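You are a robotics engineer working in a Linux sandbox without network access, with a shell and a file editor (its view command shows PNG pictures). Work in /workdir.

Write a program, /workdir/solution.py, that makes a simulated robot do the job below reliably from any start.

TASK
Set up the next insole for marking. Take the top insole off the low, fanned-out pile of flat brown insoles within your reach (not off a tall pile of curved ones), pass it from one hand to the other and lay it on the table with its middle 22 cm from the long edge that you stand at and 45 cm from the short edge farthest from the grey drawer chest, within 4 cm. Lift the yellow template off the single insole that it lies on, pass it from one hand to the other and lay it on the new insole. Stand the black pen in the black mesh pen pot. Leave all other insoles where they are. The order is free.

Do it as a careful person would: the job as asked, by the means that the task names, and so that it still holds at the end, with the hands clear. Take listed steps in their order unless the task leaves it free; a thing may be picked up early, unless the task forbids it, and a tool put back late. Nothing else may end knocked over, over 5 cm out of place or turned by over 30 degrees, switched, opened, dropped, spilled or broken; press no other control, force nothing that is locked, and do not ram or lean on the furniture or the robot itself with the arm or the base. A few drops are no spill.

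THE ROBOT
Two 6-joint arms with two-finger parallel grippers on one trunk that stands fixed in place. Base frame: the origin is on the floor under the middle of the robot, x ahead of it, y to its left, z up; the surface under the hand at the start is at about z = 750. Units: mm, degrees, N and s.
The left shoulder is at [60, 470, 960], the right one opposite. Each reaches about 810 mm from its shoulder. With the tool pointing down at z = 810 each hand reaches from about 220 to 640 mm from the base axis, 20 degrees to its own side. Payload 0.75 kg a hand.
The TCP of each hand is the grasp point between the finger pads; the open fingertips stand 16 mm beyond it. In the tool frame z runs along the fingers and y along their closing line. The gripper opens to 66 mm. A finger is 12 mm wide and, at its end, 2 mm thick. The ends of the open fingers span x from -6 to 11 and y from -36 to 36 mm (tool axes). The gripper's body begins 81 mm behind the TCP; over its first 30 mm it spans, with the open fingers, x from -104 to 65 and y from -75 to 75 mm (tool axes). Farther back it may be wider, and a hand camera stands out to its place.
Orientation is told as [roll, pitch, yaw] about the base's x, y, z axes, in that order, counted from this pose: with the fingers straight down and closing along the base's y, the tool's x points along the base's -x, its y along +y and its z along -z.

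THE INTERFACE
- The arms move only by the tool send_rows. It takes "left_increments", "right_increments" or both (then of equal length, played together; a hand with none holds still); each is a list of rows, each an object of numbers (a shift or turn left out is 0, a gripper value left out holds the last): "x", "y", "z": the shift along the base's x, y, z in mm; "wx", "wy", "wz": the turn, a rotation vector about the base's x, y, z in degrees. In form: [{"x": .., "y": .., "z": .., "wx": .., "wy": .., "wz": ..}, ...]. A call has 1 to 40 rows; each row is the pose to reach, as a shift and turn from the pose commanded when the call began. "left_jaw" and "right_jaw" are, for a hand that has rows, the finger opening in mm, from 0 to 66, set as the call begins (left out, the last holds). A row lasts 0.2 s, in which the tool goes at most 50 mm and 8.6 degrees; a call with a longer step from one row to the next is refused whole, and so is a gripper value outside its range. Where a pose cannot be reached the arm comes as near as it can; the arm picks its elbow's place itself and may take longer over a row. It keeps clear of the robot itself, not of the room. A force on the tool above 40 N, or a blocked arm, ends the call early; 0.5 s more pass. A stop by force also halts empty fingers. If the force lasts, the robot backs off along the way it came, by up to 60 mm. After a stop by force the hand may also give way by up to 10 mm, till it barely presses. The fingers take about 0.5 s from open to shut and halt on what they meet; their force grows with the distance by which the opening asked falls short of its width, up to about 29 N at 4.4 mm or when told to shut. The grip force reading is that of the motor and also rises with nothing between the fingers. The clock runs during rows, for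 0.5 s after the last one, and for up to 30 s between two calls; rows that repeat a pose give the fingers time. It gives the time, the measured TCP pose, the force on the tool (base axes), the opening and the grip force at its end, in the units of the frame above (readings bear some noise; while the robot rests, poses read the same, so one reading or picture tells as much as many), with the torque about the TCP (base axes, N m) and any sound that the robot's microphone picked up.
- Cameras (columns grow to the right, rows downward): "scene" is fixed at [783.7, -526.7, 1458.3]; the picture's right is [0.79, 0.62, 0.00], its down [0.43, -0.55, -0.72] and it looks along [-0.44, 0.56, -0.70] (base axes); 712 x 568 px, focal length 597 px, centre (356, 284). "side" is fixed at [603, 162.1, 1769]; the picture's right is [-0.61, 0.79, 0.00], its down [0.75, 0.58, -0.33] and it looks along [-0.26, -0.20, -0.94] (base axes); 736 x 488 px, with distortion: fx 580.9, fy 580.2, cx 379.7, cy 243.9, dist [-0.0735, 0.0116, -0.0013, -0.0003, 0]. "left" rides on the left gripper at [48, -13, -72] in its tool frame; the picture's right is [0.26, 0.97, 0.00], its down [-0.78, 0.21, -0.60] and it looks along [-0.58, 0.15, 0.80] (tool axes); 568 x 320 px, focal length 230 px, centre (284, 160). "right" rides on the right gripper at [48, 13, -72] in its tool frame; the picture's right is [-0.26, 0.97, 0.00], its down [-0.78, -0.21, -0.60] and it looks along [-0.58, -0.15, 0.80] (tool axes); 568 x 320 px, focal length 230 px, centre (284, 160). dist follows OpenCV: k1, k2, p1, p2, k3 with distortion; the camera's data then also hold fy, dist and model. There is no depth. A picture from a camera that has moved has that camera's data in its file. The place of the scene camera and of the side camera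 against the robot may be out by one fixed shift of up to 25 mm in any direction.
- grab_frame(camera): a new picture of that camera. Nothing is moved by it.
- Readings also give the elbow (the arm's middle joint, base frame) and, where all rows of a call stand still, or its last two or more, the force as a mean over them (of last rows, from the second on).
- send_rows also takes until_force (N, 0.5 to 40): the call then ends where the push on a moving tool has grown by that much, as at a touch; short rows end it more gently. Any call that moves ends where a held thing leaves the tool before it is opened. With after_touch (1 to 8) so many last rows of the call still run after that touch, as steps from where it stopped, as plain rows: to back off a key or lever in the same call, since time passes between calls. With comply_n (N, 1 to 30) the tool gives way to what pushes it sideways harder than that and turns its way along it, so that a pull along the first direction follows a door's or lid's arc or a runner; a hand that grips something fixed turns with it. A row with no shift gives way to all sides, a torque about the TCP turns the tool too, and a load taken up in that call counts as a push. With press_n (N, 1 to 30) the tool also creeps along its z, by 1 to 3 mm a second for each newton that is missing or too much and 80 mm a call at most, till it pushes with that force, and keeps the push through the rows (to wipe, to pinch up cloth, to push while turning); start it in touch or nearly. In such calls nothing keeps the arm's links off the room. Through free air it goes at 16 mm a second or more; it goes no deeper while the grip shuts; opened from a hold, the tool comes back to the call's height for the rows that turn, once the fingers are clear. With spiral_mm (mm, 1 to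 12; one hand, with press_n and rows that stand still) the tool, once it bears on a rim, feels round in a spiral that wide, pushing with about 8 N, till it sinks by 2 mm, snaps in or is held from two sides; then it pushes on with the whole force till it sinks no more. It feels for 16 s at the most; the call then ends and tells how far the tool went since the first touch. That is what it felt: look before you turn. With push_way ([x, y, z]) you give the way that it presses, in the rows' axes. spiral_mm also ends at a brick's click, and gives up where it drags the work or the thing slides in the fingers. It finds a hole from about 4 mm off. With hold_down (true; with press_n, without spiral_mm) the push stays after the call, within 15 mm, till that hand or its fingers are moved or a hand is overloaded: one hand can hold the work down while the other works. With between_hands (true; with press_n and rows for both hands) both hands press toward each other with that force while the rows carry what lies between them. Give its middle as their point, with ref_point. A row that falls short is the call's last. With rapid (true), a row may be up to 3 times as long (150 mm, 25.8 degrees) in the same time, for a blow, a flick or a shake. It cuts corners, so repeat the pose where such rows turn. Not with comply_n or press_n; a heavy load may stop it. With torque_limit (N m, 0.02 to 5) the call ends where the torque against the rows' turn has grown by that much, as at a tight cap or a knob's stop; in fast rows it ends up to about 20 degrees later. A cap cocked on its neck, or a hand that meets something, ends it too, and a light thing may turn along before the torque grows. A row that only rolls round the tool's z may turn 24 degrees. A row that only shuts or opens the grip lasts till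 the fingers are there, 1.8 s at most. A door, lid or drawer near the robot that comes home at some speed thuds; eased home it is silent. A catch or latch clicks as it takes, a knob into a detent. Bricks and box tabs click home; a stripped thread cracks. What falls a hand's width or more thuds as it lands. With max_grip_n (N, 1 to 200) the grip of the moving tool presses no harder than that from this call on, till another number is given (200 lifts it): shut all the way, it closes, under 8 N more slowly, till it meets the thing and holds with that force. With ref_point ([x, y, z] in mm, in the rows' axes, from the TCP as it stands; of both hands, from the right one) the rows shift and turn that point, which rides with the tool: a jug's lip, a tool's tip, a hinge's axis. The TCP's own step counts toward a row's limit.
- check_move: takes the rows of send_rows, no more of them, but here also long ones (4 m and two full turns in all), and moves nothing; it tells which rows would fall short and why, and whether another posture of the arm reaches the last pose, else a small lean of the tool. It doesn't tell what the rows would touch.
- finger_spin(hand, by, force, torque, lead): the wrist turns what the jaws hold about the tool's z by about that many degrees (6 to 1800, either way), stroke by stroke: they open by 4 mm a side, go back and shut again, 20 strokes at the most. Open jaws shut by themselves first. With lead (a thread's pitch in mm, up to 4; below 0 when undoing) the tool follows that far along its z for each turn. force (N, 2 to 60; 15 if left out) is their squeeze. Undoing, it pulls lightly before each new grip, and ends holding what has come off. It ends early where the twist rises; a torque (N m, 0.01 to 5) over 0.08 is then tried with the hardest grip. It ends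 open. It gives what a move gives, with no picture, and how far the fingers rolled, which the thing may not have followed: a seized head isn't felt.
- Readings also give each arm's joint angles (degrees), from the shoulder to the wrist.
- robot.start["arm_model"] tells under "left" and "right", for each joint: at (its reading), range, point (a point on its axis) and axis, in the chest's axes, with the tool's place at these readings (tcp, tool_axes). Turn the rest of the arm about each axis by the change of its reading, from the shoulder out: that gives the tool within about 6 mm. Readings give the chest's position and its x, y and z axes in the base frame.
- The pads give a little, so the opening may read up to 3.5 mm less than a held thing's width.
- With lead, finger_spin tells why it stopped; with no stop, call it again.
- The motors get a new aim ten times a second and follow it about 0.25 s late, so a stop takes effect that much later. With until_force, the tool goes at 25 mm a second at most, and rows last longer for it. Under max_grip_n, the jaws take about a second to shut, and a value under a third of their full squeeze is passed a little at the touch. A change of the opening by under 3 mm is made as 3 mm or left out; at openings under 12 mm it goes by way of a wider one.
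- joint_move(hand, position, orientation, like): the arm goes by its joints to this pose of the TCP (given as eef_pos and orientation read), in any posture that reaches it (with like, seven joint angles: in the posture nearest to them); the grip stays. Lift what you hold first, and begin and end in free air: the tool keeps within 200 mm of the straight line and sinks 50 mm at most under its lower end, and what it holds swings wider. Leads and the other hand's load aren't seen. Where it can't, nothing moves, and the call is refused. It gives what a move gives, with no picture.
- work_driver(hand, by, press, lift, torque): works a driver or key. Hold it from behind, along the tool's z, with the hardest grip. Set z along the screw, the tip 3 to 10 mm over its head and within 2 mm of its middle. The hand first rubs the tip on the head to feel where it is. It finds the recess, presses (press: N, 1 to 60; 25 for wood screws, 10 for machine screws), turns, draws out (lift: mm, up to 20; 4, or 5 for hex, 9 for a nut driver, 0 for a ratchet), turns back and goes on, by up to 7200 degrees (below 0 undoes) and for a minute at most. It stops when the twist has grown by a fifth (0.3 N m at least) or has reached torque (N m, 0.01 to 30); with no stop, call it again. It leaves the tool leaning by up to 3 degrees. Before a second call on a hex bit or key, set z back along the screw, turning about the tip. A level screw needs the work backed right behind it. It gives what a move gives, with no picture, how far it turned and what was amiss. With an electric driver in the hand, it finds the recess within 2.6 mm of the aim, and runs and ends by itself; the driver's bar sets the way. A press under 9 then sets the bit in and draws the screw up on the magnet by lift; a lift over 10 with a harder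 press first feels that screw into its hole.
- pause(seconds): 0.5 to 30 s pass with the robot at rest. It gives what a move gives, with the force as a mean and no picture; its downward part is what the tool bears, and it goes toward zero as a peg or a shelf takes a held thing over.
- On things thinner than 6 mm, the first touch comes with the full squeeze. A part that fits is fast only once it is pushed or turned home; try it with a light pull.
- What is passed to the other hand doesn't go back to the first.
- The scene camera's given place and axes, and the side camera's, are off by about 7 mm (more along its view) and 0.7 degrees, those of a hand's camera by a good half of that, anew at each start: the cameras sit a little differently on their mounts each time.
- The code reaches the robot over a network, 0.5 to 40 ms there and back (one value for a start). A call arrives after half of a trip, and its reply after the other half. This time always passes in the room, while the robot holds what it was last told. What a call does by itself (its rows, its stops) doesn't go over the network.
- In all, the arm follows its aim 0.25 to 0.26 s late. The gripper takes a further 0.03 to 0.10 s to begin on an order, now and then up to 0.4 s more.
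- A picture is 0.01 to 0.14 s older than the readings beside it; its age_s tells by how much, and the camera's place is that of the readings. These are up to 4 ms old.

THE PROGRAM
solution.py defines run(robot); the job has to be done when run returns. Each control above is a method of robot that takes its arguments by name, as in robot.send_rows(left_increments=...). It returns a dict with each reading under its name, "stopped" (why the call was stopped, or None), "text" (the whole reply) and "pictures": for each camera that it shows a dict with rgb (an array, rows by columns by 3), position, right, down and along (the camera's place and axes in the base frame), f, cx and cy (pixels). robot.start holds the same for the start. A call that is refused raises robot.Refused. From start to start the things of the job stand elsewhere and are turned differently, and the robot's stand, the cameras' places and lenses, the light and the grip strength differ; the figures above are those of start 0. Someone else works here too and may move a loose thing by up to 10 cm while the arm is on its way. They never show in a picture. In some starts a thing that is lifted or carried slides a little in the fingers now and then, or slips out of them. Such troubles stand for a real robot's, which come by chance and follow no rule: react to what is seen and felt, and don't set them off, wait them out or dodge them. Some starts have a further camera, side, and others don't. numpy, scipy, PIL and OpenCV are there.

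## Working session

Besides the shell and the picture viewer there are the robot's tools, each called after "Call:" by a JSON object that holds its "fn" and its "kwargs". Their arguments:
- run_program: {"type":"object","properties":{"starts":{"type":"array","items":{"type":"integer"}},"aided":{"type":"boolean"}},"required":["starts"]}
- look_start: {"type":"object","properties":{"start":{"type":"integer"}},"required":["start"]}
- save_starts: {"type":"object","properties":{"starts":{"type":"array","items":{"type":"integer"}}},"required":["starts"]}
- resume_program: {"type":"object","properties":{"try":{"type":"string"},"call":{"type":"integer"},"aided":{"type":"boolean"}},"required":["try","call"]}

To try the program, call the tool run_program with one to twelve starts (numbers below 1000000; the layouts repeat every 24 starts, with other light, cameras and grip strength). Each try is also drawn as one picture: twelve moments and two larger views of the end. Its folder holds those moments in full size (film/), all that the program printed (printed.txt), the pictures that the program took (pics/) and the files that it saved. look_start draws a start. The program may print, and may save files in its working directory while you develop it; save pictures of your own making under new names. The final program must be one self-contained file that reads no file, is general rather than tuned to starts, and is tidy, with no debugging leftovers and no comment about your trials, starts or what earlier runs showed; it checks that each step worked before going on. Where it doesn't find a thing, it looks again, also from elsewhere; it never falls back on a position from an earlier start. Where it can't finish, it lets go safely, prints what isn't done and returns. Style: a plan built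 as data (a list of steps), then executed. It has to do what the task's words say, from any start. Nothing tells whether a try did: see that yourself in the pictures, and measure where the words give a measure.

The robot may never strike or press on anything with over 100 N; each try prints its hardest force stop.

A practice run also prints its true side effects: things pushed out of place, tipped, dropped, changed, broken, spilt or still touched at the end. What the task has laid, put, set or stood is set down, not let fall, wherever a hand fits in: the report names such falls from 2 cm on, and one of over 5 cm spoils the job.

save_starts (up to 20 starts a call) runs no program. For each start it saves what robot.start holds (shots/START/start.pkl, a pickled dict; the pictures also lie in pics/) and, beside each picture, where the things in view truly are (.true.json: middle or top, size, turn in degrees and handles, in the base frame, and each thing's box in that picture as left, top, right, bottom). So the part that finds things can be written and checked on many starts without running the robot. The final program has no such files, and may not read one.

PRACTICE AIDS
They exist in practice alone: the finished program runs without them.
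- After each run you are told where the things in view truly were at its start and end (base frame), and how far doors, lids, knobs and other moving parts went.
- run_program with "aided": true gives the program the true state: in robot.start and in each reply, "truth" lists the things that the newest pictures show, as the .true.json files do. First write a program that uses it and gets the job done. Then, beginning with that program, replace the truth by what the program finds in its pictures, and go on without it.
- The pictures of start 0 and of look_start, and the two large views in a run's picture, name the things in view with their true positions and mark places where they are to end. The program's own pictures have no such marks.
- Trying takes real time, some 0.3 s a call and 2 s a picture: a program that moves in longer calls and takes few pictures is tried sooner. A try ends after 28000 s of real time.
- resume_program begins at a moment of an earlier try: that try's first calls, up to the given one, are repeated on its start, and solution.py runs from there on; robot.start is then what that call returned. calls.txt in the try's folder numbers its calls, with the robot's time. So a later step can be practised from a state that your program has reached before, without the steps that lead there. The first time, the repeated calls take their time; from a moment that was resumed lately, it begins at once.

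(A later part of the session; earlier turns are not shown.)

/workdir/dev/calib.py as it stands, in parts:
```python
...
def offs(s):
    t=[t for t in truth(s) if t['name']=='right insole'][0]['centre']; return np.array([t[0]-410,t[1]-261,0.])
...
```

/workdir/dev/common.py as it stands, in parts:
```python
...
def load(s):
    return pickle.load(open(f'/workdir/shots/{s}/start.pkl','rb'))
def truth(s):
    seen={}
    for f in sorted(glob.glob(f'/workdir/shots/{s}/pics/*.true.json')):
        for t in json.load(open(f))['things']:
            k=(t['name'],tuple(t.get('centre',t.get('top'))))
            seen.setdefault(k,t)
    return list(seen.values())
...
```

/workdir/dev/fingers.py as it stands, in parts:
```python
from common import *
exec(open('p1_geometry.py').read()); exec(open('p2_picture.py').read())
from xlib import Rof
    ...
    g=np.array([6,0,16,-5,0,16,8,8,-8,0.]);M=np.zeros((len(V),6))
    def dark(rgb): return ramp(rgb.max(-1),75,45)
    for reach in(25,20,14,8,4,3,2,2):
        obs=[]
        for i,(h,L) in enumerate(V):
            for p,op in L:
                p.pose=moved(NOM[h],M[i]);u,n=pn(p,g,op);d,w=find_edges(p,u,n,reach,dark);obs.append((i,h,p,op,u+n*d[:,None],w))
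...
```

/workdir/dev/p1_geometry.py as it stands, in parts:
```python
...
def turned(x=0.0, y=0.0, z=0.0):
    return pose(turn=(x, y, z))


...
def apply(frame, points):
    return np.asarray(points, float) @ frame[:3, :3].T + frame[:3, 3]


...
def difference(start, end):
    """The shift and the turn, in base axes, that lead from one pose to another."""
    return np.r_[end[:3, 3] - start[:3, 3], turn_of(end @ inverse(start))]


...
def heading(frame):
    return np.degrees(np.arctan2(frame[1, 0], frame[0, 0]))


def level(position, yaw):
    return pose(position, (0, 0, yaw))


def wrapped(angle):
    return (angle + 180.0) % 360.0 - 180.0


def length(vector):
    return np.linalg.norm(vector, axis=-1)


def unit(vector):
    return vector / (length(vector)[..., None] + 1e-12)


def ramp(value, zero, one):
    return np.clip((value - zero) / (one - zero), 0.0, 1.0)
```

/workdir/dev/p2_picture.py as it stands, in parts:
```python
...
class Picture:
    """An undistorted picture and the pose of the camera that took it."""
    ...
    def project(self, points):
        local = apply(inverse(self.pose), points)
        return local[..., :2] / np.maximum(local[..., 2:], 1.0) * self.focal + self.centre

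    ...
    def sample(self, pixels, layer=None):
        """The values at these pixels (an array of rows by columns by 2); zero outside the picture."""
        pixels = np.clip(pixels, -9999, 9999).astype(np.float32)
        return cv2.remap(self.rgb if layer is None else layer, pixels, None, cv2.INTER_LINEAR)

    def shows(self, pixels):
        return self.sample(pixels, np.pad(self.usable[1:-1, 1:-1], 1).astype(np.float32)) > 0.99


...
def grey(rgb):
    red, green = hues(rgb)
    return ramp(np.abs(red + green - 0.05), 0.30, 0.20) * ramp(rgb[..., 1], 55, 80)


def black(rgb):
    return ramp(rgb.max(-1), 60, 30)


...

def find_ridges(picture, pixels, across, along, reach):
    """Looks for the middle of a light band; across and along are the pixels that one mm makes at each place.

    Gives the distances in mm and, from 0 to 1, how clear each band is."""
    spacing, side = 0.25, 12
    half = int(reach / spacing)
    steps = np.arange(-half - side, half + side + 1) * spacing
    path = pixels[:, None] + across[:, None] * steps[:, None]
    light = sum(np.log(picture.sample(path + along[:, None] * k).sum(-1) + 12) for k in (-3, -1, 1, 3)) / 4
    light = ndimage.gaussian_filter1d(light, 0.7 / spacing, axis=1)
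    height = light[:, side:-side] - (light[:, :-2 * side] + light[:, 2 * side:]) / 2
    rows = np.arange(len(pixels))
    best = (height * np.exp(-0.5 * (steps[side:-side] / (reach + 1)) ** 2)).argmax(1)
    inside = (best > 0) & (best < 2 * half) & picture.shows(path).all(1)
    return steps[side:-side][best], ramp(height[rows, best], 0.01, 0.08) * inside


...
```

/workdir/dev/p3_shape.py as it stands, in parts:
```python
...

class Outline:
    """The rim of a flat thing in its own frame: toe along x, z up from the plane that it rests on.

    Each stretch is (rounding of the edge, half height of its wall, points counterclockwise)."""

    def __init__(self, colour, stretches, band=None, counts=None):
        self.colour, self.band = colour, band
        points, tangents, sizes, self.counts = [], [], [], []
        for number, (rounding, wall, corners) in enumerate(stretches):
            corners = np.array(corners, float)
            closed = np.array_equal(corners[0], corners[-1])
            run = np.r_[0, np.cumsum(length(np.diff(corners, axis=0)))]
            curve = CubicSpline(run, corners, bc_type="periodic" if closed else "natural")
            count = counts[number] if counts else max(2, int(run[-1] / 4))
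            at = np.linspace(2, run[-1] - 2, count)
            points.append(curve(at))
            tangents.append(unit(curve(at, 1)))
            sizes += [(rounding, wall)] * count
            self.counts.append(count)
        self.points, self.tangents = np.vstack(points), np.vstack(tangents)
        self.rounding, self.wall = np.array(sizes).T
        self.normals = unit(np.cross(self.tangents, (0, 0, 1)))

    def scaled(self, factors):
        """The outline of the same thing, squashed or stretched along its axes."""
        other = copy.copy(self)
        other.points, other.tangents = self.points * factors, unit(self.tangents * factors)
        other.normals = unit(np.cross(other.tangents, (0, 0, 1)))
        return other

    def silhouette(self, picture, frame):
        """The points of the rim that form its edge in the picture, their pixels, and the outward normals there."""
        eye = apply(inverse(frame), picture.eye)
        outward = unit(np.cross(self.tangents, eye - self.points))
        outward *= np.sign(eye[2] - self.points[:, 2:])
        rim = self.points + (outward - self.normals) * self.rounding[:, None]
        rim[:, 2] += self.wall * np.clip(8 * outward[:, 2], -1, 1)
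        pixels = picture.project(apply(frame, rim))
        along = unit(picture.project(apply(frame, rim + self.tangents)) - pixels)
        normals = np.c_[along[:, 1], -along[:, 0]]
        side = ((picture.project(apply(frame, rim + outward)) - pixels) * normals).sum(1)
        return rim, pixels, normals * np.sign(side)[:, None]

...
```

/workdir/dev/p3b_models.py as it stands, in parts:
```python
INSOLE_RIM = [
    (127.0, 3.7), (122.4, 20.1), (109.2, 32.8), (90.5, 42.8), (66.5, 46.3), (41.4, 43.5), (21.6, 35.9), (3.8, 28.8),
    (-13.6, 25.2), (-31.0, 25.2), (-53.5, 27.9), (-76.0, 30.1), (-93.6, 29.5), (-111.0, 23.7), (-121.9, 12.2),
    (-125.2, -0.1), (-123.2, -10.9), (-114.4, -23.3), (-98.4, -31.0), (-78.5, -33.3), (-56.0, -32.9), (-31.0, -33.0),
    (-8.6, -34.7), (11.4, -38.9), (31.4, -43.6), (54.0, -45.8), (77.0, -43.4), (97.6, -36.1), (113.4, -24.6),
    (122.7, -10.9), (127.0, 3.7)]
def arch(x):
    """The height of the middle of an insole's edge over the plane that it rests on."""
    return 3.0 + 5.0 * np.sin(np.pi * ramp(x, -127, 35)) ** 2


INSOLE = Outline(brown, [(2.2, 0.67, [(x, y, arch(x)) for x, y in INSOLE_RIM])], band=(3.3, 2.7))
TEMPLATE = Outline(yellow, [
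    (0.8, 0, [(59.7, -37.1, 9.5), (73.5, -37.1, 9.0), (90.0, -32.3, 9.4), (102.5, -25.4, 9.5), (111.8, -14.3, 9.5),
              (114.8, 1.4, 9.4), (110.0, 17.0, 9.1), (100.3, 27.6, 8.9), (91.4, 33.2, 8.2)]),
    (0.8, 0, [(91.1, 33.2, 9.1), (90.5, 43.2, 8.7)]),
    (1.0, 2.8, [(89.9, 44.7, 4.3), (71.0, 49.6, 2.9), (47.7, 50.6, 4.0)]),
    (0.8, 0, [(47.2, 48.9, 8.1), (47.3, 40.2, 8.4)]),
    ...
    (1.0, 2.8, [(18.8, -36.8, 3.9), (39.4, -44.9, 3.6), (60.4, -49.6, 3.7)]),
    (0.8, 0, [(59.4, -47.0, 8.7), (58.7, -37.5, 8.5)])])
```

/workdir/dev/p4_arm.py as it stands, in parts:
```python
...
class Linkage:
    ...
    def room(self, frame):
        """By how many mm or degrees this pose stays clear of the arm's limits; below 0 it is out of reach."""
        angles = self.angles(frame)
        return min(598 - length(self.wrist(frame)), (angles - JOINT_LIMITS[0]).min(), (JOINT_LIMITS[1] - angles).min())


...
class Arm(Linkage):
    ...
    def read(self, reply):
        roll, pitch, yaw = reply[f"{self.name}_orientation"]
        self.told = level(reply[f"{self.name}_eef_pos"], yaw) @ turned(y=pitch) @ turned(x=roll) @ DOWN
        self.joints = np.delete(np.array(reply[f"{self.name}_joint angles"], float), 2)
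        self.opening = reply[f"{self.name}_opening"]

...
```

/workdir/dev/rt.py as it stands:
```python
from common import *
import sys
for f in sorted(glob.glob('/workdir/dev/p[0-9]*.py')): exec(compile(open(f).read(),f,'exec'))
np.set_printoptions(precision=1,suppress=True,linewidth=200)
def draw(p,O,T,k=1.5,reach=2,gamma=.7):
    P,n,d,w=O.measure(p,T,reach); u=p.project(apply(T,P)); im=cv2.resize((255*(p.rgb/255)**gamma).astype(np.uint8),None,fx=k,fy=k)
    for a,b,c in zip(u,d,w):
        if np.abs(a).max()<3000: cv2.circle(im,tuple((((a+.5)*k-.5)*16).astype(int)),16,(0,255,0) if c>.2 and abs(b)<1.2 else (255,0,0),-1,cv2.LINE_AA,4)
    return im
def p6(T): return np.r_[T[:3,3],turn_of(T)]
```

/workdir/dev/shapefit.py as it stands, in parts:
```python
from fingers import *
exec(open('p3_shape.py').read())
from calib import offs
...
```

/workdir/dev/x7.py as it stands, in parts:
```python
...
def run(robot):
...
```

View /workdir/view/z.png

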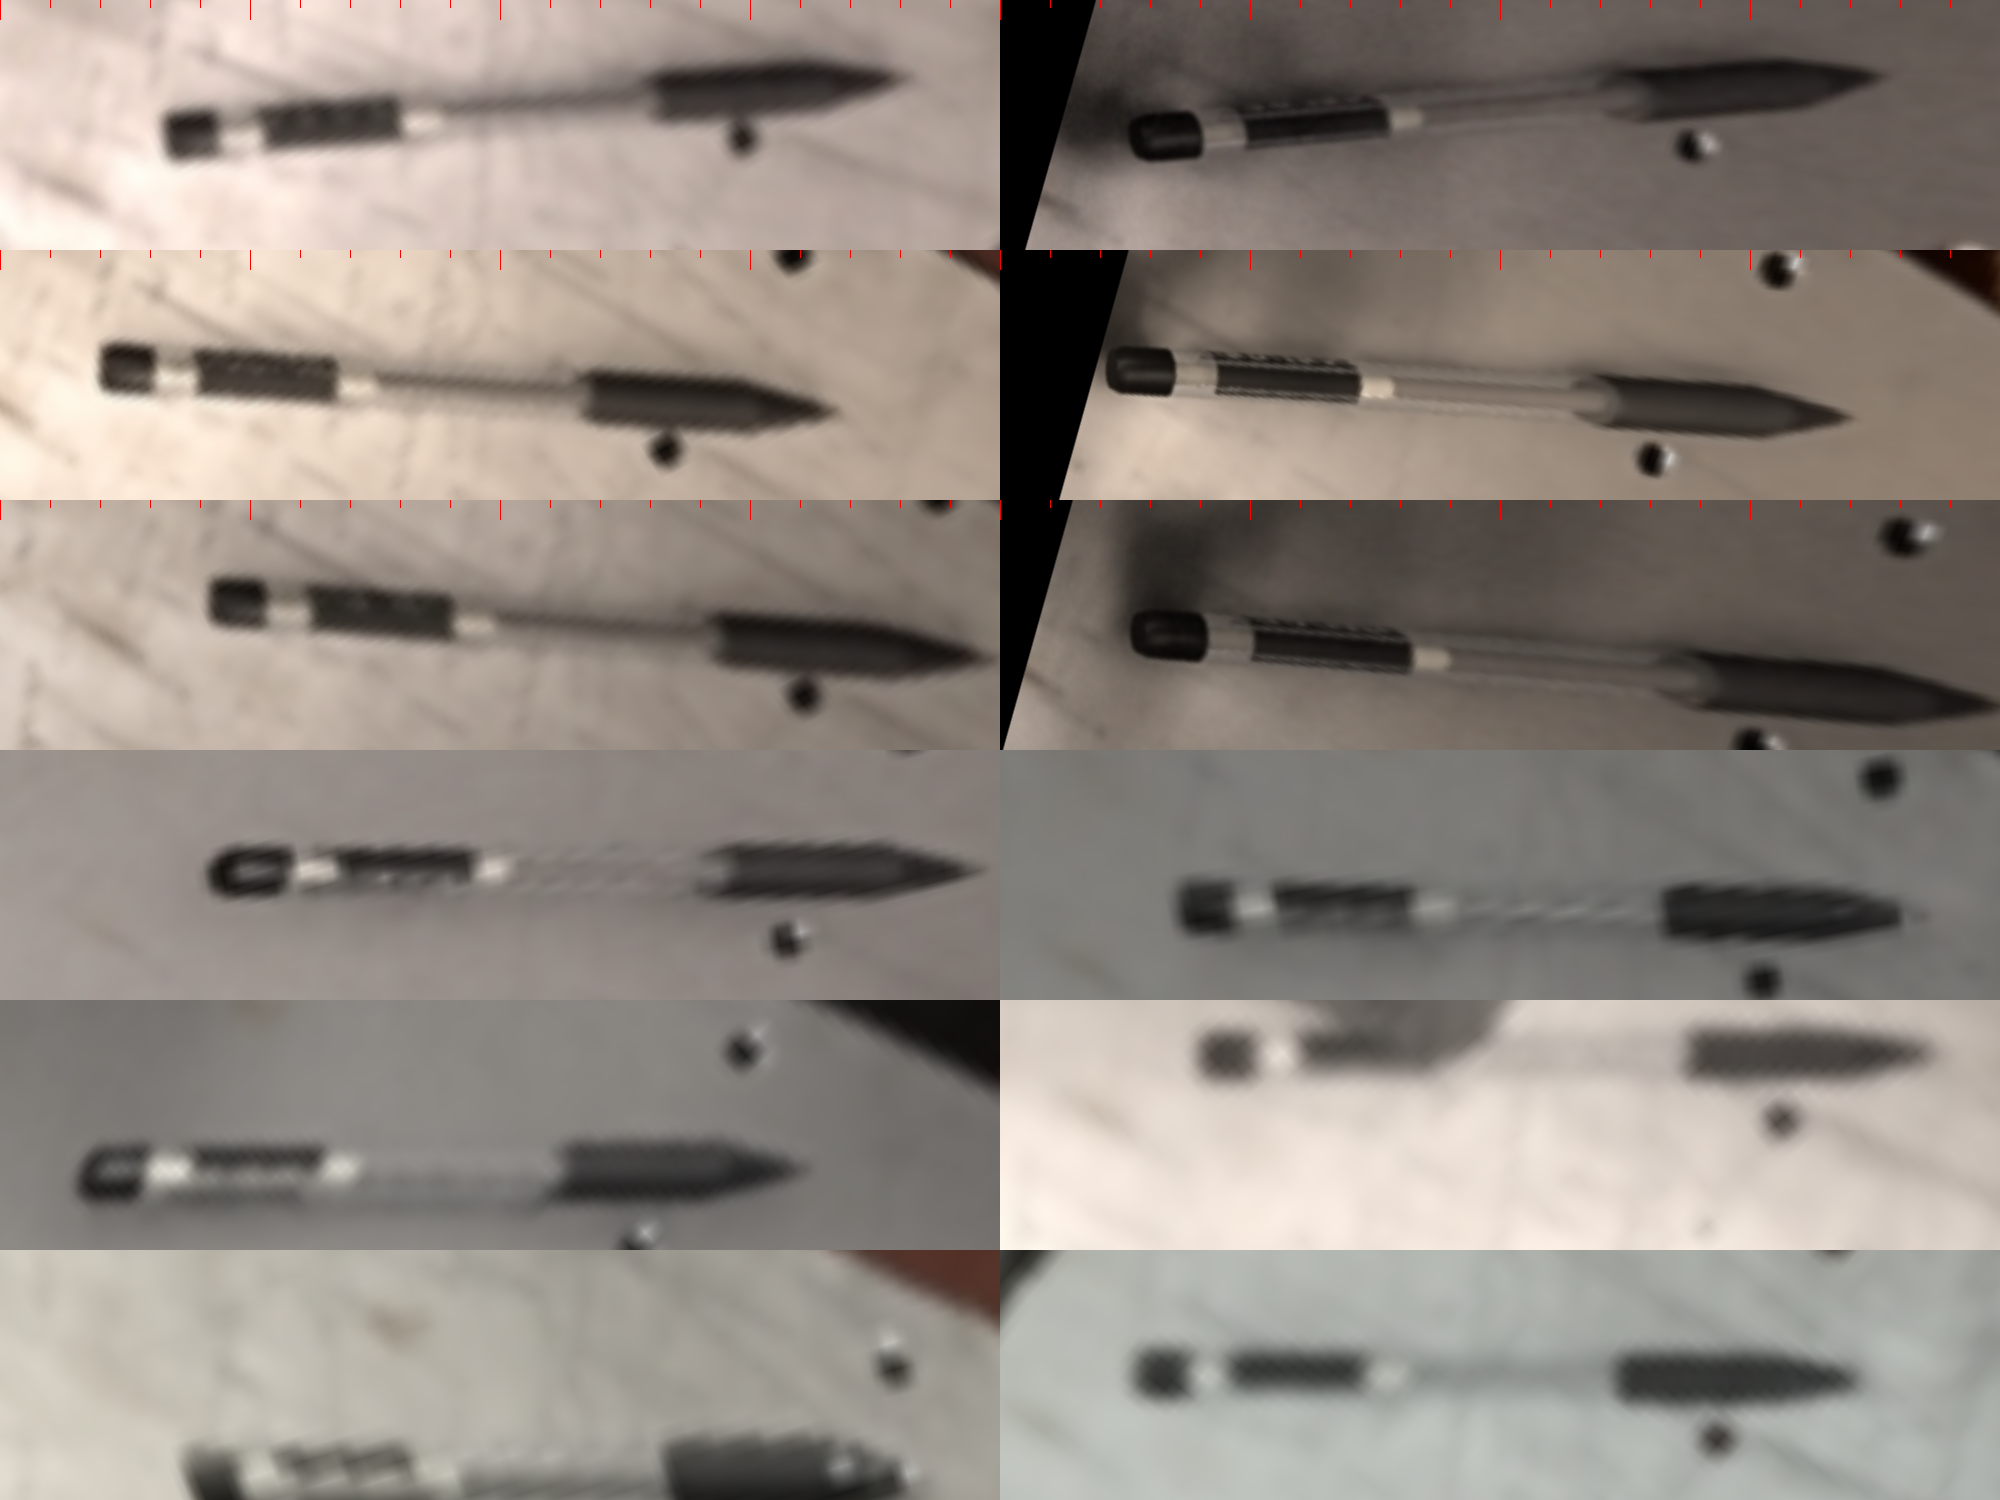

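```bash
cd /workdir/dev; python3 - <<'E'
s=open('p2_picture.py').read()
s=s.replace('''def black(rgb):
    return ramp(rgb.max(-1), 60, 30)
''','''def dark(rgb):
    """What is much darker than something near it that has the table's colour."""
    light = rgb.mean(-1)
    return ramp(light / (cv2.dilate(light * grey(rgb).round(), np.ones((21, 21))) + 1), 0.80, 0.58)
''').replace("\n\n\n\ndef find_ridges","\n\n\ndef find_ridges")
open('p2_picture.py','w').write(s)

s=open('p3_shape.py').read()
s=s.replace('''    def __init__(self, colour, stretches, band=None, counts=None):
        self.colour, self.band = colour, band
        points, tangents, sizes, self.counts = [], [], [], []
        for number, (rounding, wall, corners) in enumerate(stretches):''','''    def __init__(self, colour, stretches, grain, yaws=range(-180, 180, 6), band=None):
        self.colour, self.grain, self.yaws, self.band = colour, grain, yaws, band
        points, tangents, sizes = [], [], []
        for rounding, wall, corners in stretches:''')
s=s.replace("count = counts[number] if counts else max(2, int(run[-1] / 4))","count = max(2, int(run[-1] / 4))").replace("            self.counts.append(count)\n","")
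s=s.replace('''    def silhouette(self''','''    def search(self, picture, height, corners, count):
        """The likeliest poses of the thing lying level at this height, between two corners (x, y) of the room."""
        axes = [np.arange(low, high, self.grain) for low, high in zip(*corners)]
        ground = np.stack(np.meshgrid(*axes, [height], indexing="ij"), -1)[:, :, 0]
        half = int(length(self.points[:, :2]).max() / self.grain) + 4
        storeys = np.round(self.points[:, 2] / 30)
        scores = np.zeros((len(self.yaws), *ground.shape[:2]), np.float32)
        for storey in np.unique(storeys):
            points, normals = self.points[storeys == storey], self.normals[storeys == storey]
            pixels = picture.project(ground + (0, 0, points[:, 2].mean()))
            layer = np.where(picture.shows(pixels), self.colour(picture.sample(pixels)) - 0.5, 0).astype(np.float32)
            for score, yaw in zip(scores, self.yaws):
                kernel = np.zeros((2 * half + 1,) * 2, np.float32)
                for offset, weight in ((-1.1, 1), (1.6, -1)):
                    cells = apply(turned(z=yaw), points / self.grain + offset * normals)[:, :2].round().astype(int)
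                    np.add.at(kernel, tuple(cells.T + half), weight / len(self.points))
                score += cv2.filter2D(layer, -1, kernel, borderType=cv2.BORDER_CONSTANT)
        found = []
        for _ in range(count):
            turn, row, column = np.unravel_index(scores.argmax(), scores.shape)
            found.append((level(ground[row, column], self.yaws[turn]), scores[turn, row, column]))
            near = length(ground - ground[row, column]) < 7 * self.grain
            for score, yaw in zip(scores, self.yaws):
                score[near & (abs(wrapped(yaw - self.yaws[turn])) < 20)] = -1
        return found

    def silhouette(self''')
open('p3_shape.py','w').write(s)

s=open('p3b_models.py').read()
s=s.replace("for x, y in INSOLE_RIM])], band","for x, y in INSOLE_RIM])], grain=4, band")
s=s.replace("(58.7, -37.5, 8.5)])])","(58.7, -37.5, 8.5)])], grain=4)")
s+='''

def sleeve(start, end, radius):
    """The stretches round a dark part of the pen."""
    return [(radius, 0, [(start, -radius, 5), (end, -radius, 5)]), (0, 2, [(end, -radius, 5), (end, radius, 5)]),
            (radius, 0, [(end, radius, 5), (start, radius, 5)]), (0, 2, [(start, radius, 5), (start, -radius, 5)])]


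def circle(radius, height):
    return [(radius * np.cos(k * np.pi / 8), radius * np.sin(k * np.pi / 8), height) for k in [*range(16), 0]]


PEN = Outline(dark, sleeve(-75, -64, 4.9) + sleeve(-56, -27, 4.5) + sleeve(22, 56, 5.2)[::2] + sleeve(22, 56, 5.2)[3:] + [
    (2.5, 0, [(56, -5.0, 5), (72, -1.0, 5)]), (2.5, 0, [(72, 1.0, 5), (56, 5.0, 5)])], grain=2, yaws=range(-180, 180, 4))
POT = Outline(dark, [(1.8, 1.3, circle(40, 95)), (1.0, 1.0, circle(38.5, 2))], grain=2, yaws=[0])
CORNER = Outline(grey, [(0, 0, [(0, -50, 0), (0, -400, 0)][::1]), (0, 0, [(300, 0, 0), (50, 0, 0)])], grain=6, yaws=range(-30, 31, 3))
'''
open('p3b_models.py','w').write(s)
E
cat > g1.py <<'E'
from rt import *
import time, calib
AREA=((150,-600),(880,600))
what=sys.argv[1]
O,name,h={'ins':(INSOLE,'right insole',785),'tpl':(TEMPLATE,'left marking template',752),'pen':(PEN,'pen',750),'pot':(POT,'pen pot',750),'cor':(CORNER,None,750)}[what]
for s in range(int(sys.argv[2]),int(sys.argv[3])):
    d=load(s)['pictures']; out=[]
    if name: t=[t for t in truth(s) if t['name']==name][0]; c=np.array(t['centre'][:2]); yaw=t['yaw']+(180 if what=='pen' else 0)
    else: c=(calib.offs(s)+(250,400,0))[:2]; yaw=0
    for cam in ('scene','side'):
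        if cam not in d: continue
        p=Picture(d[cam]); t0=time.time(); f=O.search(p,h,AREA,4); dt=time.time()-t0
        good=[length(T[:2,3]-c)<48 and (what=='pot' or abs(wrapped(heading(T)-yaw))<12) for T,q in f]
        out.append(cam+' '+' '.join(('*' if g else '')+f'{q:.2f}'+(f'/{length(T[:2,3]-c):.0f}' if g else '') for g,(T,q) in zip(good,f)))
    print(s,' | '.join(out))
print(dt)
E
for w in pen pot; do python3 g1.py $w 0 24 > /tmp/$w.txt & done; wait; paste /tmp/pen.txt /tmp/pot.txt | column -t -s$'\t'
```

```text
bash: column: command not found
```

```bash
cd /workdir/dev; for w in ins tpl cor; do python3 g1.py $w 0 24 > /tmp/$w.txt & done; wait; paste /tmp/ins.txt /tmp/tpl.txt /tmp/cor.txt | column -t -s$'\t'
```

```text
bash: column: command not found
```

```bash
cd /tmp; paste pen.txt pot.txt; paste ins.txt tpl.txt; cat cor.txt
```

```text
0 scene *0.69/21 0.51 0.49 0.46 | side *0.82/12 0.64 0.48 0.45	0 scene *0.43/16 *0.25/33 0.20 0.20 | side *0.50/13 *0.31/43 0.27 0.24
1 scene *0.62/4 0.52 0.46 0.44 | side *0.86/24 0.67 0.53 0.50	1 scene *0.51/7 0.25 0.18 0.18 | side *0.50/24 *0.29/38 0.22 0.22
2 scene 0.51 0.51 0.51 0.48 | side *0.88/9 0.68 0.50 0.44	2 scene *0.55/12 0.23 0.21 0.20 | side *0.50/9 *0.37/18 0.32 0.29
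3 scene 0.48 0.46 0.46 0.45 | side *0.78/22 0.59 0.58 0.49	3 scene *0.62/10 0.19 0.19 0.18 | side *0.51/20 *0.30/17 0.24 0.24
4 scene *0.57/40 0.54 0.52 0.51 | side *0.90/23 0.68 0.52 0.51	4 scene *0.36/30 *0.31/37 0.25 0.21 | side *0.49/23 0.36 0.34 0.28
5 scene 0.50 0.47 0.47 0.46 | side *0.91/16 0.71 0.53 *0.49/29	5 scene *0.48/25 0.19 0.19 0.18 | side *0.40/15 *0.34/47 0.29 0.24
6 scene 0.46 0.44 0.43 *0.42/11 | side *0.96/4 0.74 0.56 *0.50/23	6 scene *0.53/14 0.24 0.23 0.19 | side *0.53/4 *0.36/18 0.33 0.29
7 scene *0.54/8 0.49 0.44 0.44 | side *0.98/13 0.79 0.55 *0.51/6	7 scene *0.51/9 0.23 0.18 0.18 | side *0.54/17 *0.28/44 0.24 0.22
8 scene *0.66/14 0.48 0.45 0.45 | side *0.86/20 0.68 0.53 0.50	8 scene *0.60/16 *0.25/23 0.22 0.20 | side *0.43/21 *0.39/42 0.28 0.27
9 scene 0.52 0.51 0.50 0.49 | side *0.93/2 0.76 0.57 0.55	9 scene *0.43/29 0.21 0.19 0.18 | side *0.45/6 0.32 *0.32/35 0.26
10 scene *0.69/17 0.49 0.44 0.42 | side *0.94/18 0.75 0.55 0.55	10 scene *0.48/17 *0.28/32 0.20 0.19 | side *0.48/16 *0.40/17 0.23 0.23
11 scene *0.69/29 0.52 0.43 0.42 | side *0.96/13 0.73 0.53 *0.52/13	11 scene *0.54/34 0.24 0.22 0.21 | side *0.59/15 0.23 0.20 0.20
12 scene *0.75/18 0.52 0.50 0.46 | side *0.90/18 0.72 0.52 *0.48/10	12 scene *0.42/11 *0.40/37 0.19 0.18 | side *0.47/22 0.38 0.25 0.22
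13 scene 0.56 0.50 0.50 0.49 | side *0.90/3 0.70 0.54 0.50	13 scene *0.48/16 0.31 0.23 0.20 | side *0.56/4 0.24 0.23 0.23
14 scene 0.46 *0.46/18 0.44 0.44 | side *0.95/23 0.74 0.55 *0.53/8	14 scene *0.34/13 0.23 0.21 0.20 | side *0.67/25 0.23 0.22 0.20
15 scene *0.95/33 0.72 0.52 0.46 | side *0.89/10 0.72 0.61 0.59	15 scene *0.49/29 *0.30/32 0.22 0.19 | side *0.51/14 0.40 0.27 0.25
16 scene 0.50 0.49 0.49 0.49 | side *0.84/10 0.62 0.48 0.45	16 scene *0.35/26 0.23 0.20 0.20 | side *0.47/9 *0.33/23 0.29 0.24
17 scene 0.53 0.48 0.47 0.46 | side *0.98/16 0.73 0.56 0.54	17 scene *0.47/9 0.21 0.19 0.18 | side *0.48/16 *0.29/42 0.26 0.22
18 scene *0.79/22 0.65 0.49 *0.45/37 | side *0.93/18 0.75 0.54 *0.51/28	18 scene *0.62/14 *0.22/44 0.20 0.19 | side *0.49/18 *0.38/44 0.27 0.26
19 scene *0.59/26 0.53 0.49 0.46 | side *0.92/16 0.76 0.56 0.53	19 scene *0.36/28 *0.33/36 0.20 *0.18/19 | side *0.45/16 *0.33/34 0.25 0.21
20 scene 0.51 0.48 0.47 0.46 | side *0.99/14 0.78 0.56 0.49	20 scene *0.43/9 0.22 0.19 0.19 | side *0.50/15 0.29 *0.27/27 0.25
21 scene *0.66/10 0.49 0.44 *0.43/23 | side *0.89/4 0.71 0.51 *0.46/18	21 scene *0.48/11 0.26 0.21 0.19 | side *0.44/6 *0.37/48 0.23 0.20
22 scene 0.50 0.48 0.46 0.45 | side *0.93/6 0.73 0.54 0.49	22 scene *0.47/10 0.25 0.21 0.20 | side *0.48/8 *0.36/40 0.27 0.26
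23 scene 0.49 0.49 0.49 0.48 | side *0.93/14 0.73 0.52 0.52	23 scene *0.57/23 0.20 0.19 0.19 | side *0.55/12 *0.32/40 0.29 0.26
1.1003272533416748	0.10764575004577637
0 scene *0.53/23 0.49 0.47 *0.46/36 | side *0.58/12 0.49 0.44 0.40	0 scene *0.79/21 0.35 0.32 0.31 | side *0.68/11 0.33 0.30 *0.29/34
1 scene *0.66/13 0.44 0.44 *0.43/19 | side 0.44 0.41 0.40 0.38	1 scene *0.81/3 0.34 0.31 0.30 | side *0.72/23 0.41 *0.32/25 0.27
2 scene *0.55/25 0.51 0.48 *0.44/29 | side *0.57/10 0.48 0.42 0.40	2 scene *0.88/21 0.38 0.35 0.33 | side *0.94/9 0.40 0.36 0.34
3 scene *0.55/14 0.47 0.45 0.44 | side *0.56/21 0.55 0.53 0.48	3 scene *0.88/17 0.38 0.33 0.32 | side *0.91/22 0.40 0.35 0.33
4 scene 0.57 0.52 *0.46/28 0.45 | side *0.58/25 0.51 0.50 0.45	4 scene *0.78/37 0.39 0.33 0.31 | side *0.85/22 0.35 0.34 0.32
5 scene 0.53 *0.50/14 0.47 0.43 | side *0.57/14 0.47 0.45 0.45	5 scene *0.92/22 0.37 0.33 0.33 | side *0.94/13 0.41 0.35 0.33
6 scene 0.55 *0.55/7 0.47 0.42 | side *0.48/4 *0.43/36 0.42 0.39	6 scene *0.92/9 0.38 0.33 0.32 | side *0.33/1 0.30 0.25 0.24
7 scene *0.53/19 0.47 0.46 0.44 | side *0.58/14 0.51 0.47 0.41	7 scene *0.69/9 0.33 0.30 0.29 | side *0.77/12 0.43 0.32 *0.29/30
8 scene 0.58 *0.51/12 0.46 0.45 | side 0.44 *0.41/41 *0.39/21 0.38	8 scene *0.90/11 0.40 0.34 0.31 | side *0.43/19 0.28 0.22 0.21
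9 scene *0.50/16 0.45 0.43 0.42 | side 0.48 0.42 0.40 0.40	9 scene *0.83/22 0.36 0.32 0.32 | side *0.32/1 0.28 0.26 0.22
10 scene 0.60 *0.53/18 0.45 0.43 | side *0.58/16 0.45 0.41 *0.40/23	10 scene *0.94/19 0.41 0.33 0.33 | side *0.89/15 0.38 0.34 0.33
11 scene *0.56/19 0.47 0.44 0.38 | side *0.56/14 0.46 0.43 0.42	11 scene *0.90/23 0.37 0.34 0.34 | side *0.90/8 0.38 0.33 0.33
12 scene *0.55/13 *0.47/36 0.43 0.43 | side *0.57/21 0.46 0.44 0.42	12 scene *0.88/19 0.38 0.34 0.31 | side *0.91/17 0.36 0.34 0.32
13 scene *0.55/16 0.44 0.43 0.41 | side 0.44 0.40 0.38 0.38	13 scene *0.93/20 0.38 0.33 0.31 | side *0.81/5 0.42 *0.33/27 0.29
14 scene 0.54 0.45 *0.45/7 0.44 | side *0.58/23 0.52 0.45 0.44	14 scene *0.87/15 0.41 0.33 0.32 | side *0.94/21 0.41 0.35 0.32
15 scene 0.57 *0.49/35 0.45 0.44 | side *0.58/16 0.44 0.43 0.41	15 scene *0.84/36 0.37 0.35 0.31 | side *0.94/11 0.40 0.35 0.33
16 scene 0.53 0.48 *0.46/36 0.45 | side *0.57/13 0.51 0.44 0.42	16 scene *0.85/31 0.36 0.34 0.33 | side *0.71/14 0.40 0.27 *0.26/33
17 scene *0.48/36 0.47 *0.47/8 0.44 | side *0.57/17 0.49 0.40 0.40	17 scene *0.93/15 0.38 0.35 0.34 | side *0.73/17 0.40 *0.31/37 0.28
18 scene *0.61/25 0.54 0.49 0.48 | side *0.58/16 0.46 0.45 0.41	18 scene *0.84/27 0.41 0.36 0.35 | side *0.91/18 0.40 0.34 0.34
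19 scene 0.51 0.51 *0.47/20 0.44 | side *0.57/12 0.45 0.40 0.40	19 scene *0.88/24 0.37 0.34 0.33 | side *0.63/13 0.41 0.27 *0.27/17
20 scene 0.52 *0.47/21 0.47 0.44 | side *0.46/12 *0.44/35 0.41 0.41	20 scene *0.89/15 0.37 0.36 0.34 | side *0.29/13 0.27 0.26 0.22
21 scene *0.58/25 *0.49/5 0.48 0.43 | side *0.58/6 0.45 0.43 0.41	21 scene *0.93/13 0.39 0.35 0.31 | side *0.91/3 0.41 0.34 0.34
22 scene 0.58 *0.54/16 0.49 *0.43/35 | side *0.59/11 0.47 0.42 0.41	22 scene *0.92/13 0.39 0.36 0.32 | side *0.67/7 0.41 0.27 *0.26/47
23 scene *0.64/21 0.58 0.43 0.41 | side *0.55/12 0.46 0.42 0.41	23 scene *0.91/28 0.39 0.33 0.33 | side *0.67/15 0.40 0.26 *0.26/43
0.21183204650878906	0.32026219367980957
0 scene 0.78 *0.76/22 0.70 0.63 | side 0.74 0.67 *0.64/16 0.63
1 scene 0.80 *0.76/2 0.69 0.62 | side *0.64/17 0.64 0.61 0.55
2 scene 0.79 *0.73/41 0.72 0.61 | side *0.85/10 0.82 0.71 0.61
3 scene 0.78 *0.75/26 0.71 0.61 | side *0.75/13 0.70 0.63 0.59
4 scene 0.77 *0.76/38 0.72 0.62 | side *0.86/18 0.81 0.70 0.63
5 scene 0.75 0.72 0.62 0.60 | side 0.81 0.71 *0.67/18 0.60
6 scene 0.80 0.72 0.69 *0.68/12 | side 0.77 *0.72/7 0.53 0.52
7 scene 0.78 *0.77/8 0.69 0.62 | side 0.79 *0.71/9 0.58 0.53
8 scene *0.80/4 0.76 0.69 0.60 | side 0.74 *0.72/22 0.70 0.65
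9 scene 0.81 0.72 0.62 0.60 | side 0.76 0.68 0.64 *0.62/15
10 scene *0.81/15 0.79 0.70 0.59 | side *0.80/20 0.69 0.52 0.49
11 scene 0.81 0.71 0.61 0.60 | side *0.87/12 0.72 0.69 0.58
12 scene *0.80/15 0.77 0.68 0.60 | side *0.80/19 0.76 0.72 0.60
13 scene 0.81 *0.81/20 0.74 0.67 | side *0.77/9 0.71 0.70 0.60
14 scene 0.78 *0.76/11 0.72 0.63 | side *0.86/15 0.80 0.72 0.61
15 scene *0.84/38 0.73 0.61 0.59 | side *0.87/16 0.84 0.72 0.61
16 scene 0.78 0.73 *0.71/28 0.62 | side *0.75/20 0.72 0.69 0.62
17 scene 0.80 *0.75/17 0.71 0.63 | side 0.81 *0.72/12 0.71 0.63
18 scene *0.83/30 0.73 0.62 0.54 | side *0.86/26 0.83 0.72 0.60
19 scene 0.80 *0.77/21 0.72 0.62 | side *0.83/15 0.78 0.72 0.61
20 scene 0.80 0.72 *0.70/22 0.61 | side 0.76 *0.72/4 0.70 0.67
21 scene 0.78 *0.77/20 0.72 0.61 | side 0.83 0.74 0.62 0.62
22 scene 0.80 *0.74/19 0.72 0.62 | side *0.73/11 0.63 0.56 0.51
23 scene 0.81 *0.75/39 0.71 0.62 | side 0.60 *0.60/31 0.51 0.44
0.16894745826721191
```

```bash
cd /workdir/dev; python3 - <<'E'
s=open('p3_shape.py').read()
a=s.index('class Outline'); b=s.index('    def scaled')
s=s[:a]+'''class Outline:
    """The rim of a thing in its own frame: its length along x, z up from the plane that it rests on.

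    It has one or more parts, all of which must be seen. A part is a list of stretches, and a stretch is
    (rounding of the edge, half height of its wall, points counterclockwise)."""

    def __init__(self, colour, parts, grain, yaws=range(-180, 180, 6), band=None):
        self.colour, self.grain, self.yaws, self.band = colour, grain, yaws, band
        points, tangents, traits = [], [], []
        for part, stretches in enumerate(parts):
            for rounding, wall, corners in stretches:
                run = np.r_[0, np.cumsum(length(np.diff(corners, axis=0)))]
                curve = CubicSpline(run, corners, bc_type="periodic" if corners[0] == corners[-1] else "natural")
                at = np.linspace(2, run[-1] - 2, max(2, int(run[-1] / 4)))
                points.append(curve(at))
                tangents.append(unit(curve(at, 1)))
                traits += [(part, rounding, wall)] * len(at)
        self.points, self.tangents = np.vstack(points), np.vstack(tangents)
        self.part, self.rounding, self.wall = np.array(traits).T
        self.normals = unit(np.cross(self.tangents, (0, 0, 1)))

'''+s[b:]
a=s.index('    def search'); b=s.index('    def silhouette')
s=s[:a]+'''    def stencil(self, part, yaw):
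        """A filter for maps of the table that answers where this part of the rim has the colour inside it."""
        half = int(length(self.points[:, :2]).max() / self.grain) + 4
        kernel = np.zeros((2 * half + 1,) * 2, np.float32)
        points, normals = self.points[self.part == part], self.normals[self.part == part]
        for offset, weight in ((-1.1, 1), (1.6, -1)):
            cells = apply(turned(z=yaw), points / self.grain + offset * normals)[:, :2].round().astype(int)
            np.add.at(kernel, tuple(cells.T + half), weight / len(points))
        return kernel

    def search(self, picture, middle, radius, count):
        """The likeliest poses of the thing, lying level within a radius of a point and at its height, with scores."""
        extent = radius + length(self.points[:, :2]).max() + 10
        axes = [np.arange(max(middle[0] - extent, 100), middle[0] + extent, self.grain),
                np.arange(middle[1] - extent, middle[1] + extent, self.grain), [middle[2]]]
        ground = np.stack(np.meshgrid(*axes, indexing="ij"), -1)[:, :, 0]
        maps = {}
        for part in np.unique(self.part):
            pixels = picture.project(ground + (0, 0, self.points[self.part == part, 2].mean()))
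            maps[part] = np.float32((self.colour(picture.sample(pixels)) - 0.5) * picture.shows(pixels))
        near, peaks, found = length(ground - middle) < radius, [], []
        for yaw in self.yaws:
            score = near * np.min([cv2.filter2D(layer, -1, self.stencil(part, yaw), borderType=cv2.BORDER_CONSTANT)
                                   for part, layer in maps.items()], 0)
            tops = (score > 0.12) & (score == cv2.dilate(score, np.ones((9, 9))))
            peaks += sorted(zip(score[tops], map(tuple, ground[tops]), [yaw] * tops.sum()))[-count:]
        for score, place, yaw in sorted(peaks, reverse=True):
            frame = level(place, yaw)
            if len(found) < count and all(length(difference(frame, other)) > 25 for other, _ in found):
                found.append((frame, score))
        return found

'''+s[b:]
open('p3_shape.py','w').write(s)

s=open('p3b_models.py').read()
s=s.replace("Outline(brown, [(2.2, 0.67, [(x, y, arch(x)) for x, y in INSOLE_RIM])],","Outline(brown, [[(2.2, 0.67, [(x, y, arch(x)) for x, y in INSOLE_RIM])]],")
s=s.replace("TEMPLATE = Outline(yellow, [\n","TEMPLATE = Outline(yellow, [[\n").replace("(58.7, -37.5, 8.5)])], grain","(58.7, -37.5, 8.5)])]], grain")
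s=s[:s.index("\n\ndef sleeve")]+'''

def pen_side(side):
    """One side of the pen's dark cap, label, grip and cone, with the ends of the first two."""
    flanks = [(4.9, -75, 4.9, -64, 4.9), (4.5, -56, 4.5, -27, 4.5), (5.2, 22, 5.2, 56, 5.2), (2.5, 56, 5.0, 72, 1.0)]
    ends = [(-75, 4.9), (-56, 4.5), (22, 5.2)] if side > 0 else [(-64, 4.9), (-27, 4.5)]
    return ([(rounding, 0, [(x1, side * y1, 5), (x0, side * y0, 5)][::side]) for rounding, x0, y0, x1, y1 in flanks]
            + [(0, 2, [(x, side * y, 5), (x, -side * y, 5)]) for x, y in ends])


def circle(radius, height):
    return [(radius * np.cos(k * np.pi / 8), radius * np.sin(k * np.pi / 8), height) for k in [*range(16), 0]]


PEN = Outline(dark, [pen_side(1), pen_side(-1)], grain=2, yaws=range(-180, 180, 4))
POT = Outline(dark, [[(1.8, 1.3, circle(40, 95))], [(1.0, 1.0, circle(38.5, 2))]], grain=2, yaws=[0])
CORNER = Outline(grey, [[(0, 0, [(0, -50, 0), (0, -250, 0)])], [(0, 0, [(250, 0, 0), (50, 0, 0)])]],
                 grain=5, yaws=range(-30, 31, 3))
'''
open('p3b_models.py','w').write(s)
s=open('g1.py').read()
s=s.replace("O.search(p,h,AREA,4)","O.search(p,(60,470 if what in('ins','tpl','cor') else -470,h),{'pot':850,'pen':700}.get(what,640),4)")
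open('g1.py','w').write(s)
E
for w in pen pot ins cor; do python3 g1.py $w 0 24 > /tmp/$w.txt & done; wait; cd /tmp; paste pen.txt pot.txt; paste ins.txt cor.txt
```

```text
0 scene *0.67/21 0.46 0.40 0.40 | side *0.80/13 0.63 0.43 0.41	0 scene *0.41/16 0.17 0.17 0.16 | side *0.47/13 0.22 0.16 0.16
1 scene *0.55/8 0.48 0.40 0.37 | side *0.79/23 0.63 0.47 0.44	1 scene *0.41/7 0.16 0.12 | side *0.44/26 0.18 0.18 0.18
2 scene 0.41 0.40 0.38 0.37 | side *0.86/9 0.68 0.39 0.39	2 scene *0.51/10 0.13 | side *0.44/8 0.24 0.18 0.17
3 scene *0.41/16 0.37 0.35 0.35 | side *0.73/21 0.53 0.47 0.45	3 scene *0.58/10 0.13 0.13 0.13 | side *0.48/18 0.23 0.20 0.18
4 scene *0.51/38 0.37 0.36 0.36 | side *0.87/22 0.68 0.41 0.39	4 scene *0.33/32 0.13 0.13 | side *0.44/25 0.31 0.14
5 scene 0.38 0.37 0.37 0.36 | side *0.87/16 0.72 0.44 0.41	5 scene *0.34/28 | side *0.36/15 0.23 0.21 0.19
6 scene 0.37 0.37 0.37 0.37 | side *0.93/4 0.68 0.44 0.40	6 scene *0.46/14 0.14 | side *0.44/4 0.29 0.27 0.27
7 scene *0.48/11 0.42 0.39 0.38 | side *0.96/14 0.73 0.43 0.42	7 scene *0.46/9 0.16 0.15 0.13 | side *0.47/19 0.19 0.19 0.16
8 scene *0.53/15 0.44 0.37 0.36 | side *0.85/22 0.66 0.53 0.45	8 scene *0.55/17 0.14 0.14 0.13 | side *0.37/21 0.27 0.25 0.24
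9 scene 0.46 0.44 0.42 0.41 | side *0.94/1 0.71 0.48 0.46	9 scene *0.28/35 0.16 0.15 0.14 | side *0.42/6 0.30 0.21 0.21
10 scene *0.62/17 0.46 0.39 0.37 | side *0.94/18 0.68 0.52 0.50	10 scene *0.47/17 0.13 0.13 0.12 | side *0.39/14 0.21 0.20 0.16
11 scene *0.54/30 0.49 0.37 0.37 | side *0.92/14 0.72 0.40 0.40	11 scene *0.46/36 0.17 0.15 0.15 | side *0.47/15 0.17 0.17 0.17
12 scene *0.62/18 0.43 0.37 0.36 | side *0.86/17 0.70 0.39 0.36	12 scene *0.36/12 0.17 | side *0.44/22 0.17 0.15 0.15
13 scene 0.36 0.35 0.35 0.34 | side *0.83/2 0.63 0.39 0.38	13 scene *0.45/16 0.15 0.13 | side *0.47/6 0.22 0.21 0.19
14 scene 0.39 *0.37/20 0.37 0.37 | side *0.95/23 0.69 0.41 0.40	14 scene *0.28/15 0.14 0.12 | side *0.42/28 0.17 0.17
15 scene *0.90/32 0.72 0.39 0.39 | side *0.90/11 0.72 0.52 0.51	15 scene *0.37/28 0.17 0.17 | side *0.45/14 0.21 0.19
16 scene 0.41 0.40 0.37 0.37 | side *0.74/12 0.55 0.41 0.41	16 scene *0.28/29 | side *0.40/9 0.21 0.18
17 scene 0.36 0.36 *0.36/9 0.36 | side *0.98/17 0.72 0.42 0.41	17 scene *0.40/9 | side *0.48/18 0.18 0.17 0.16
18 scene *0.75/21 0.62 0.39 0.38 | side *0.97/19 0.72 0.39 0.37	18 scene *0.61/14 0.16 0.14 0.14 | side *0.40/18 0.18 0.18 0.17
19 scene *0.48/25 0.40 0.37 0.36 | side *0.92/15 0.73 0.51 0.44	19 scene *0.25/26 *0.13/21 0.13 | side *0.42/16 0.19 0.17 0.17
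20 scene 0.44 0.42 0.36 0.36 | side *0.96/14 0.72 0.40 0.40	20 scene *0.37/5 0.14 | side *0.49/15 0.23 0.21 0.15
21 scene *0.59/10 0.42 0.37 0.37 | side *0.88/4 0.69 0.39 0.37	21 scene *0.46/13 *0.15/39 0.13 | side *0.33/7 0.15 0.15 0.14
22 scene 0.39 0.39 0.37 0.36 | side *0.91/6 0.70 0.47 0.45	22 scene *0.39/11 0.14 0.13 | side *0.42/8 0.24 0.22 0.18
23 scene 0.39 0.37 0.37 0.37 | side *0.90/14 0.69 0.48 0.42	23 scene *0.50/23 0.16 0.14 | side *0.47/12 0.24 0.23 0.20
2.0591516494750977	0.3068075180053711
0 scene *0.52/20 0.48 0.46 0.44 | side *0.57/12 0.47 0.43 0.40	0 scene 0.69 *0.61/24 0.51 0.43 | side *0.80/9 0.44 *0.42/37 *0.41/17
1 scene *0.68/13 0.52 0.46 0.44 | side 0.44 0.40 *0.40/27 0.38	1 scene 0.68 *0.64/2 *0.52/25 0.48 | side 0.64 0.48 0.43 0.42
2 scene *0.55/24 0.50 0.49 0.45 | side *0.57/8 0.48 0.42 0.41	2 scene 0.68 *0.53/27 0.44 0.42 | side *0.84/13 0.68 0.62 *0.55/30
3 scene *0.55/14 0.47 0.44 0.39 | side *0.56/23 0.56 0.54 0.53	3 scene 0.68 *0.52/22 0.49 0.45 | side 0.58 *0.58/19 *0.47/31 0.46
4 scene 0.56 0.52 *0.46/30 0.46 | side *0.58/23 0.52 0.48 0.44	4 scene 0.65 *0.57/41 0.48 0.43 | side *0.86/27 0.64 *0.58/17 0.48
5 scene 0.56 *0.51/16 0.43 0.40 | side *0.58/12 0.46 0.45 0.42	5 scene 0.68 *0.52/31 0.51 0.49 | side *0.71/13 0.68 *0.56/32 0.49
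6 scene *0.55/4 0.52 0.49 0.42 | side *0.48/0 *0.41/38 0.41 0.40	6 scene 0.68 *0.61/5 0.46 0.45 | side 0.70 0.57 *0.46/12 0.43
7 scene *0.53/22 0.44 0.43 0.41 | side *0.58/13 0.51 0.46 *0.40/47	7 scene 0.67 *0.63/5 *0.58/27 0.49 | side *0.68/6 0.66 *0.60/20 0.44
8 scene 0.60 *0.51/12 0.43 0.43 | side *0.39/42 *0.39/19 0.36 0.34	8 scene *0.82/13 0.66 0.50 0.44 | side 0.66 0.50 0.47 *0.47/14
9 scene *0.49/16 0.43 0.38 0.37 | side 0.50 0.44 0.39 *0.36/40	9 scene 0.78 *0.49/16 0.46 0.46 | side 0.63 0.45 0.43 0.39
10 scene 0.56 *0.53/16 0.45 0.43 | side *0.56/15 0.45 0.44 *0.43/25	10 scene *0.82/21 0.69 0.52 0.44 | side *0.86/14 *0.58/36 0.47 *0.42/31
11 scene *0.56/20 0.48 0.43 0.37 | side *0.58/13 0.48 0.45 0.42	11 scene 0.74 0.63 0.51 *0.48/9 | side *0.86/19 0.67 *0.58/14 0.49
12 scene *0.55/10 0.42 0.40 0.39 | side *0.58/18 0.46 0.46 0.41	12 scene 0.69 *0.67/17 0.49 0.42 | side *0.86/24 *0.58/10 0.53 0.44
13 scene *0.56/18 0.44 0.42 0.41 | side 0.46 0.42 0.39 0.38	13 scene 0.73 *0.69/31 0.54 0.46 | side 0.66 *0.62/10 0.50 0.50
14 scene 0.53 *0.46/4 0.45 0.44 | side *0.58/20 0.53 0.43 0.41	14 scene 0.66 *0.58/9 0.56 0.40 | side *0.84/18 0.66 *0.58/25 0.48
15 scene 0.58 *0.50/32 0.45 0.45 | side *0.58/13 0.45 0.44 0.41	15 scene *0.86/47 0.64 *0.59/34 0.49 | side *0.86/18 0.66 *0.61/17 0.51
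16 scene 0.51 0.47 *0.47/37 *0.43/23 | side *0.57/12 0.51 0.46 0.43	16 scene 0.63 *0.49/21 0.46 0.42 | side *0.86/17 *0.56/28 0.47 0.45
17 scene *0.48/6 *0.46/34 0.46 0.43 | side *0.57/18 0.50 0.40 0.39	17 scene 0.68 0.62 *0.50/30 0.42 | side *0.75/23 0.62 *0.54/5 0.48
18 scene *0.60/26 0.47 0.42 0.41 | side *0.58/16 0.43 0.42 0.40	18 scene *0.76/30 0.67 0.51 *0.42/43 | side *0.84/26 0.70 *0.58/14 0.47
19 scene 0.52 *0.47/20 0.44 0.44 | side *0.58/13 0.47 0.39 0.39	19 scene 0.66 *0.58/23 0.43 0.42 | side *0.81/9 0.61 0.53 0.45
20 scene 0.52 0.48 *0.47/23 0.44 | side *0.46/14 *0.45/37 0.42 0.41	20 scene 0.68 *0.52/3 0.49 0.46 | side 0.62 *0.53/13 0.47 0.41
21 scene *0.59/23 0.47 0.43 0.41 | side *0.58/6 0.43 0.42 0.40	21 scene 0.68 *0.60/26 0.59 *0.47/33 | side 0.67 0.57 *0.53/8 0.42
22 scene 0.57 *0.54/14 0.45 *0.41/32 | side *0.58/10 0.47 0.41 *0.40/44	22 scene 0.68 *0.58/10 0.48 0.45 | side *0.84/5 *0.58/20 *0.42/40 0.42
23 scene *0.61/22 0.58 0.45 0.42 | side *0.58/10 0.48 0.44 *0.41/32	23 scene 0.70 *0.51/40 0.46 0.44 | side *0.65/20 0.42 0.39 0.36
0.3705897331237793	0.3966364860534668
```

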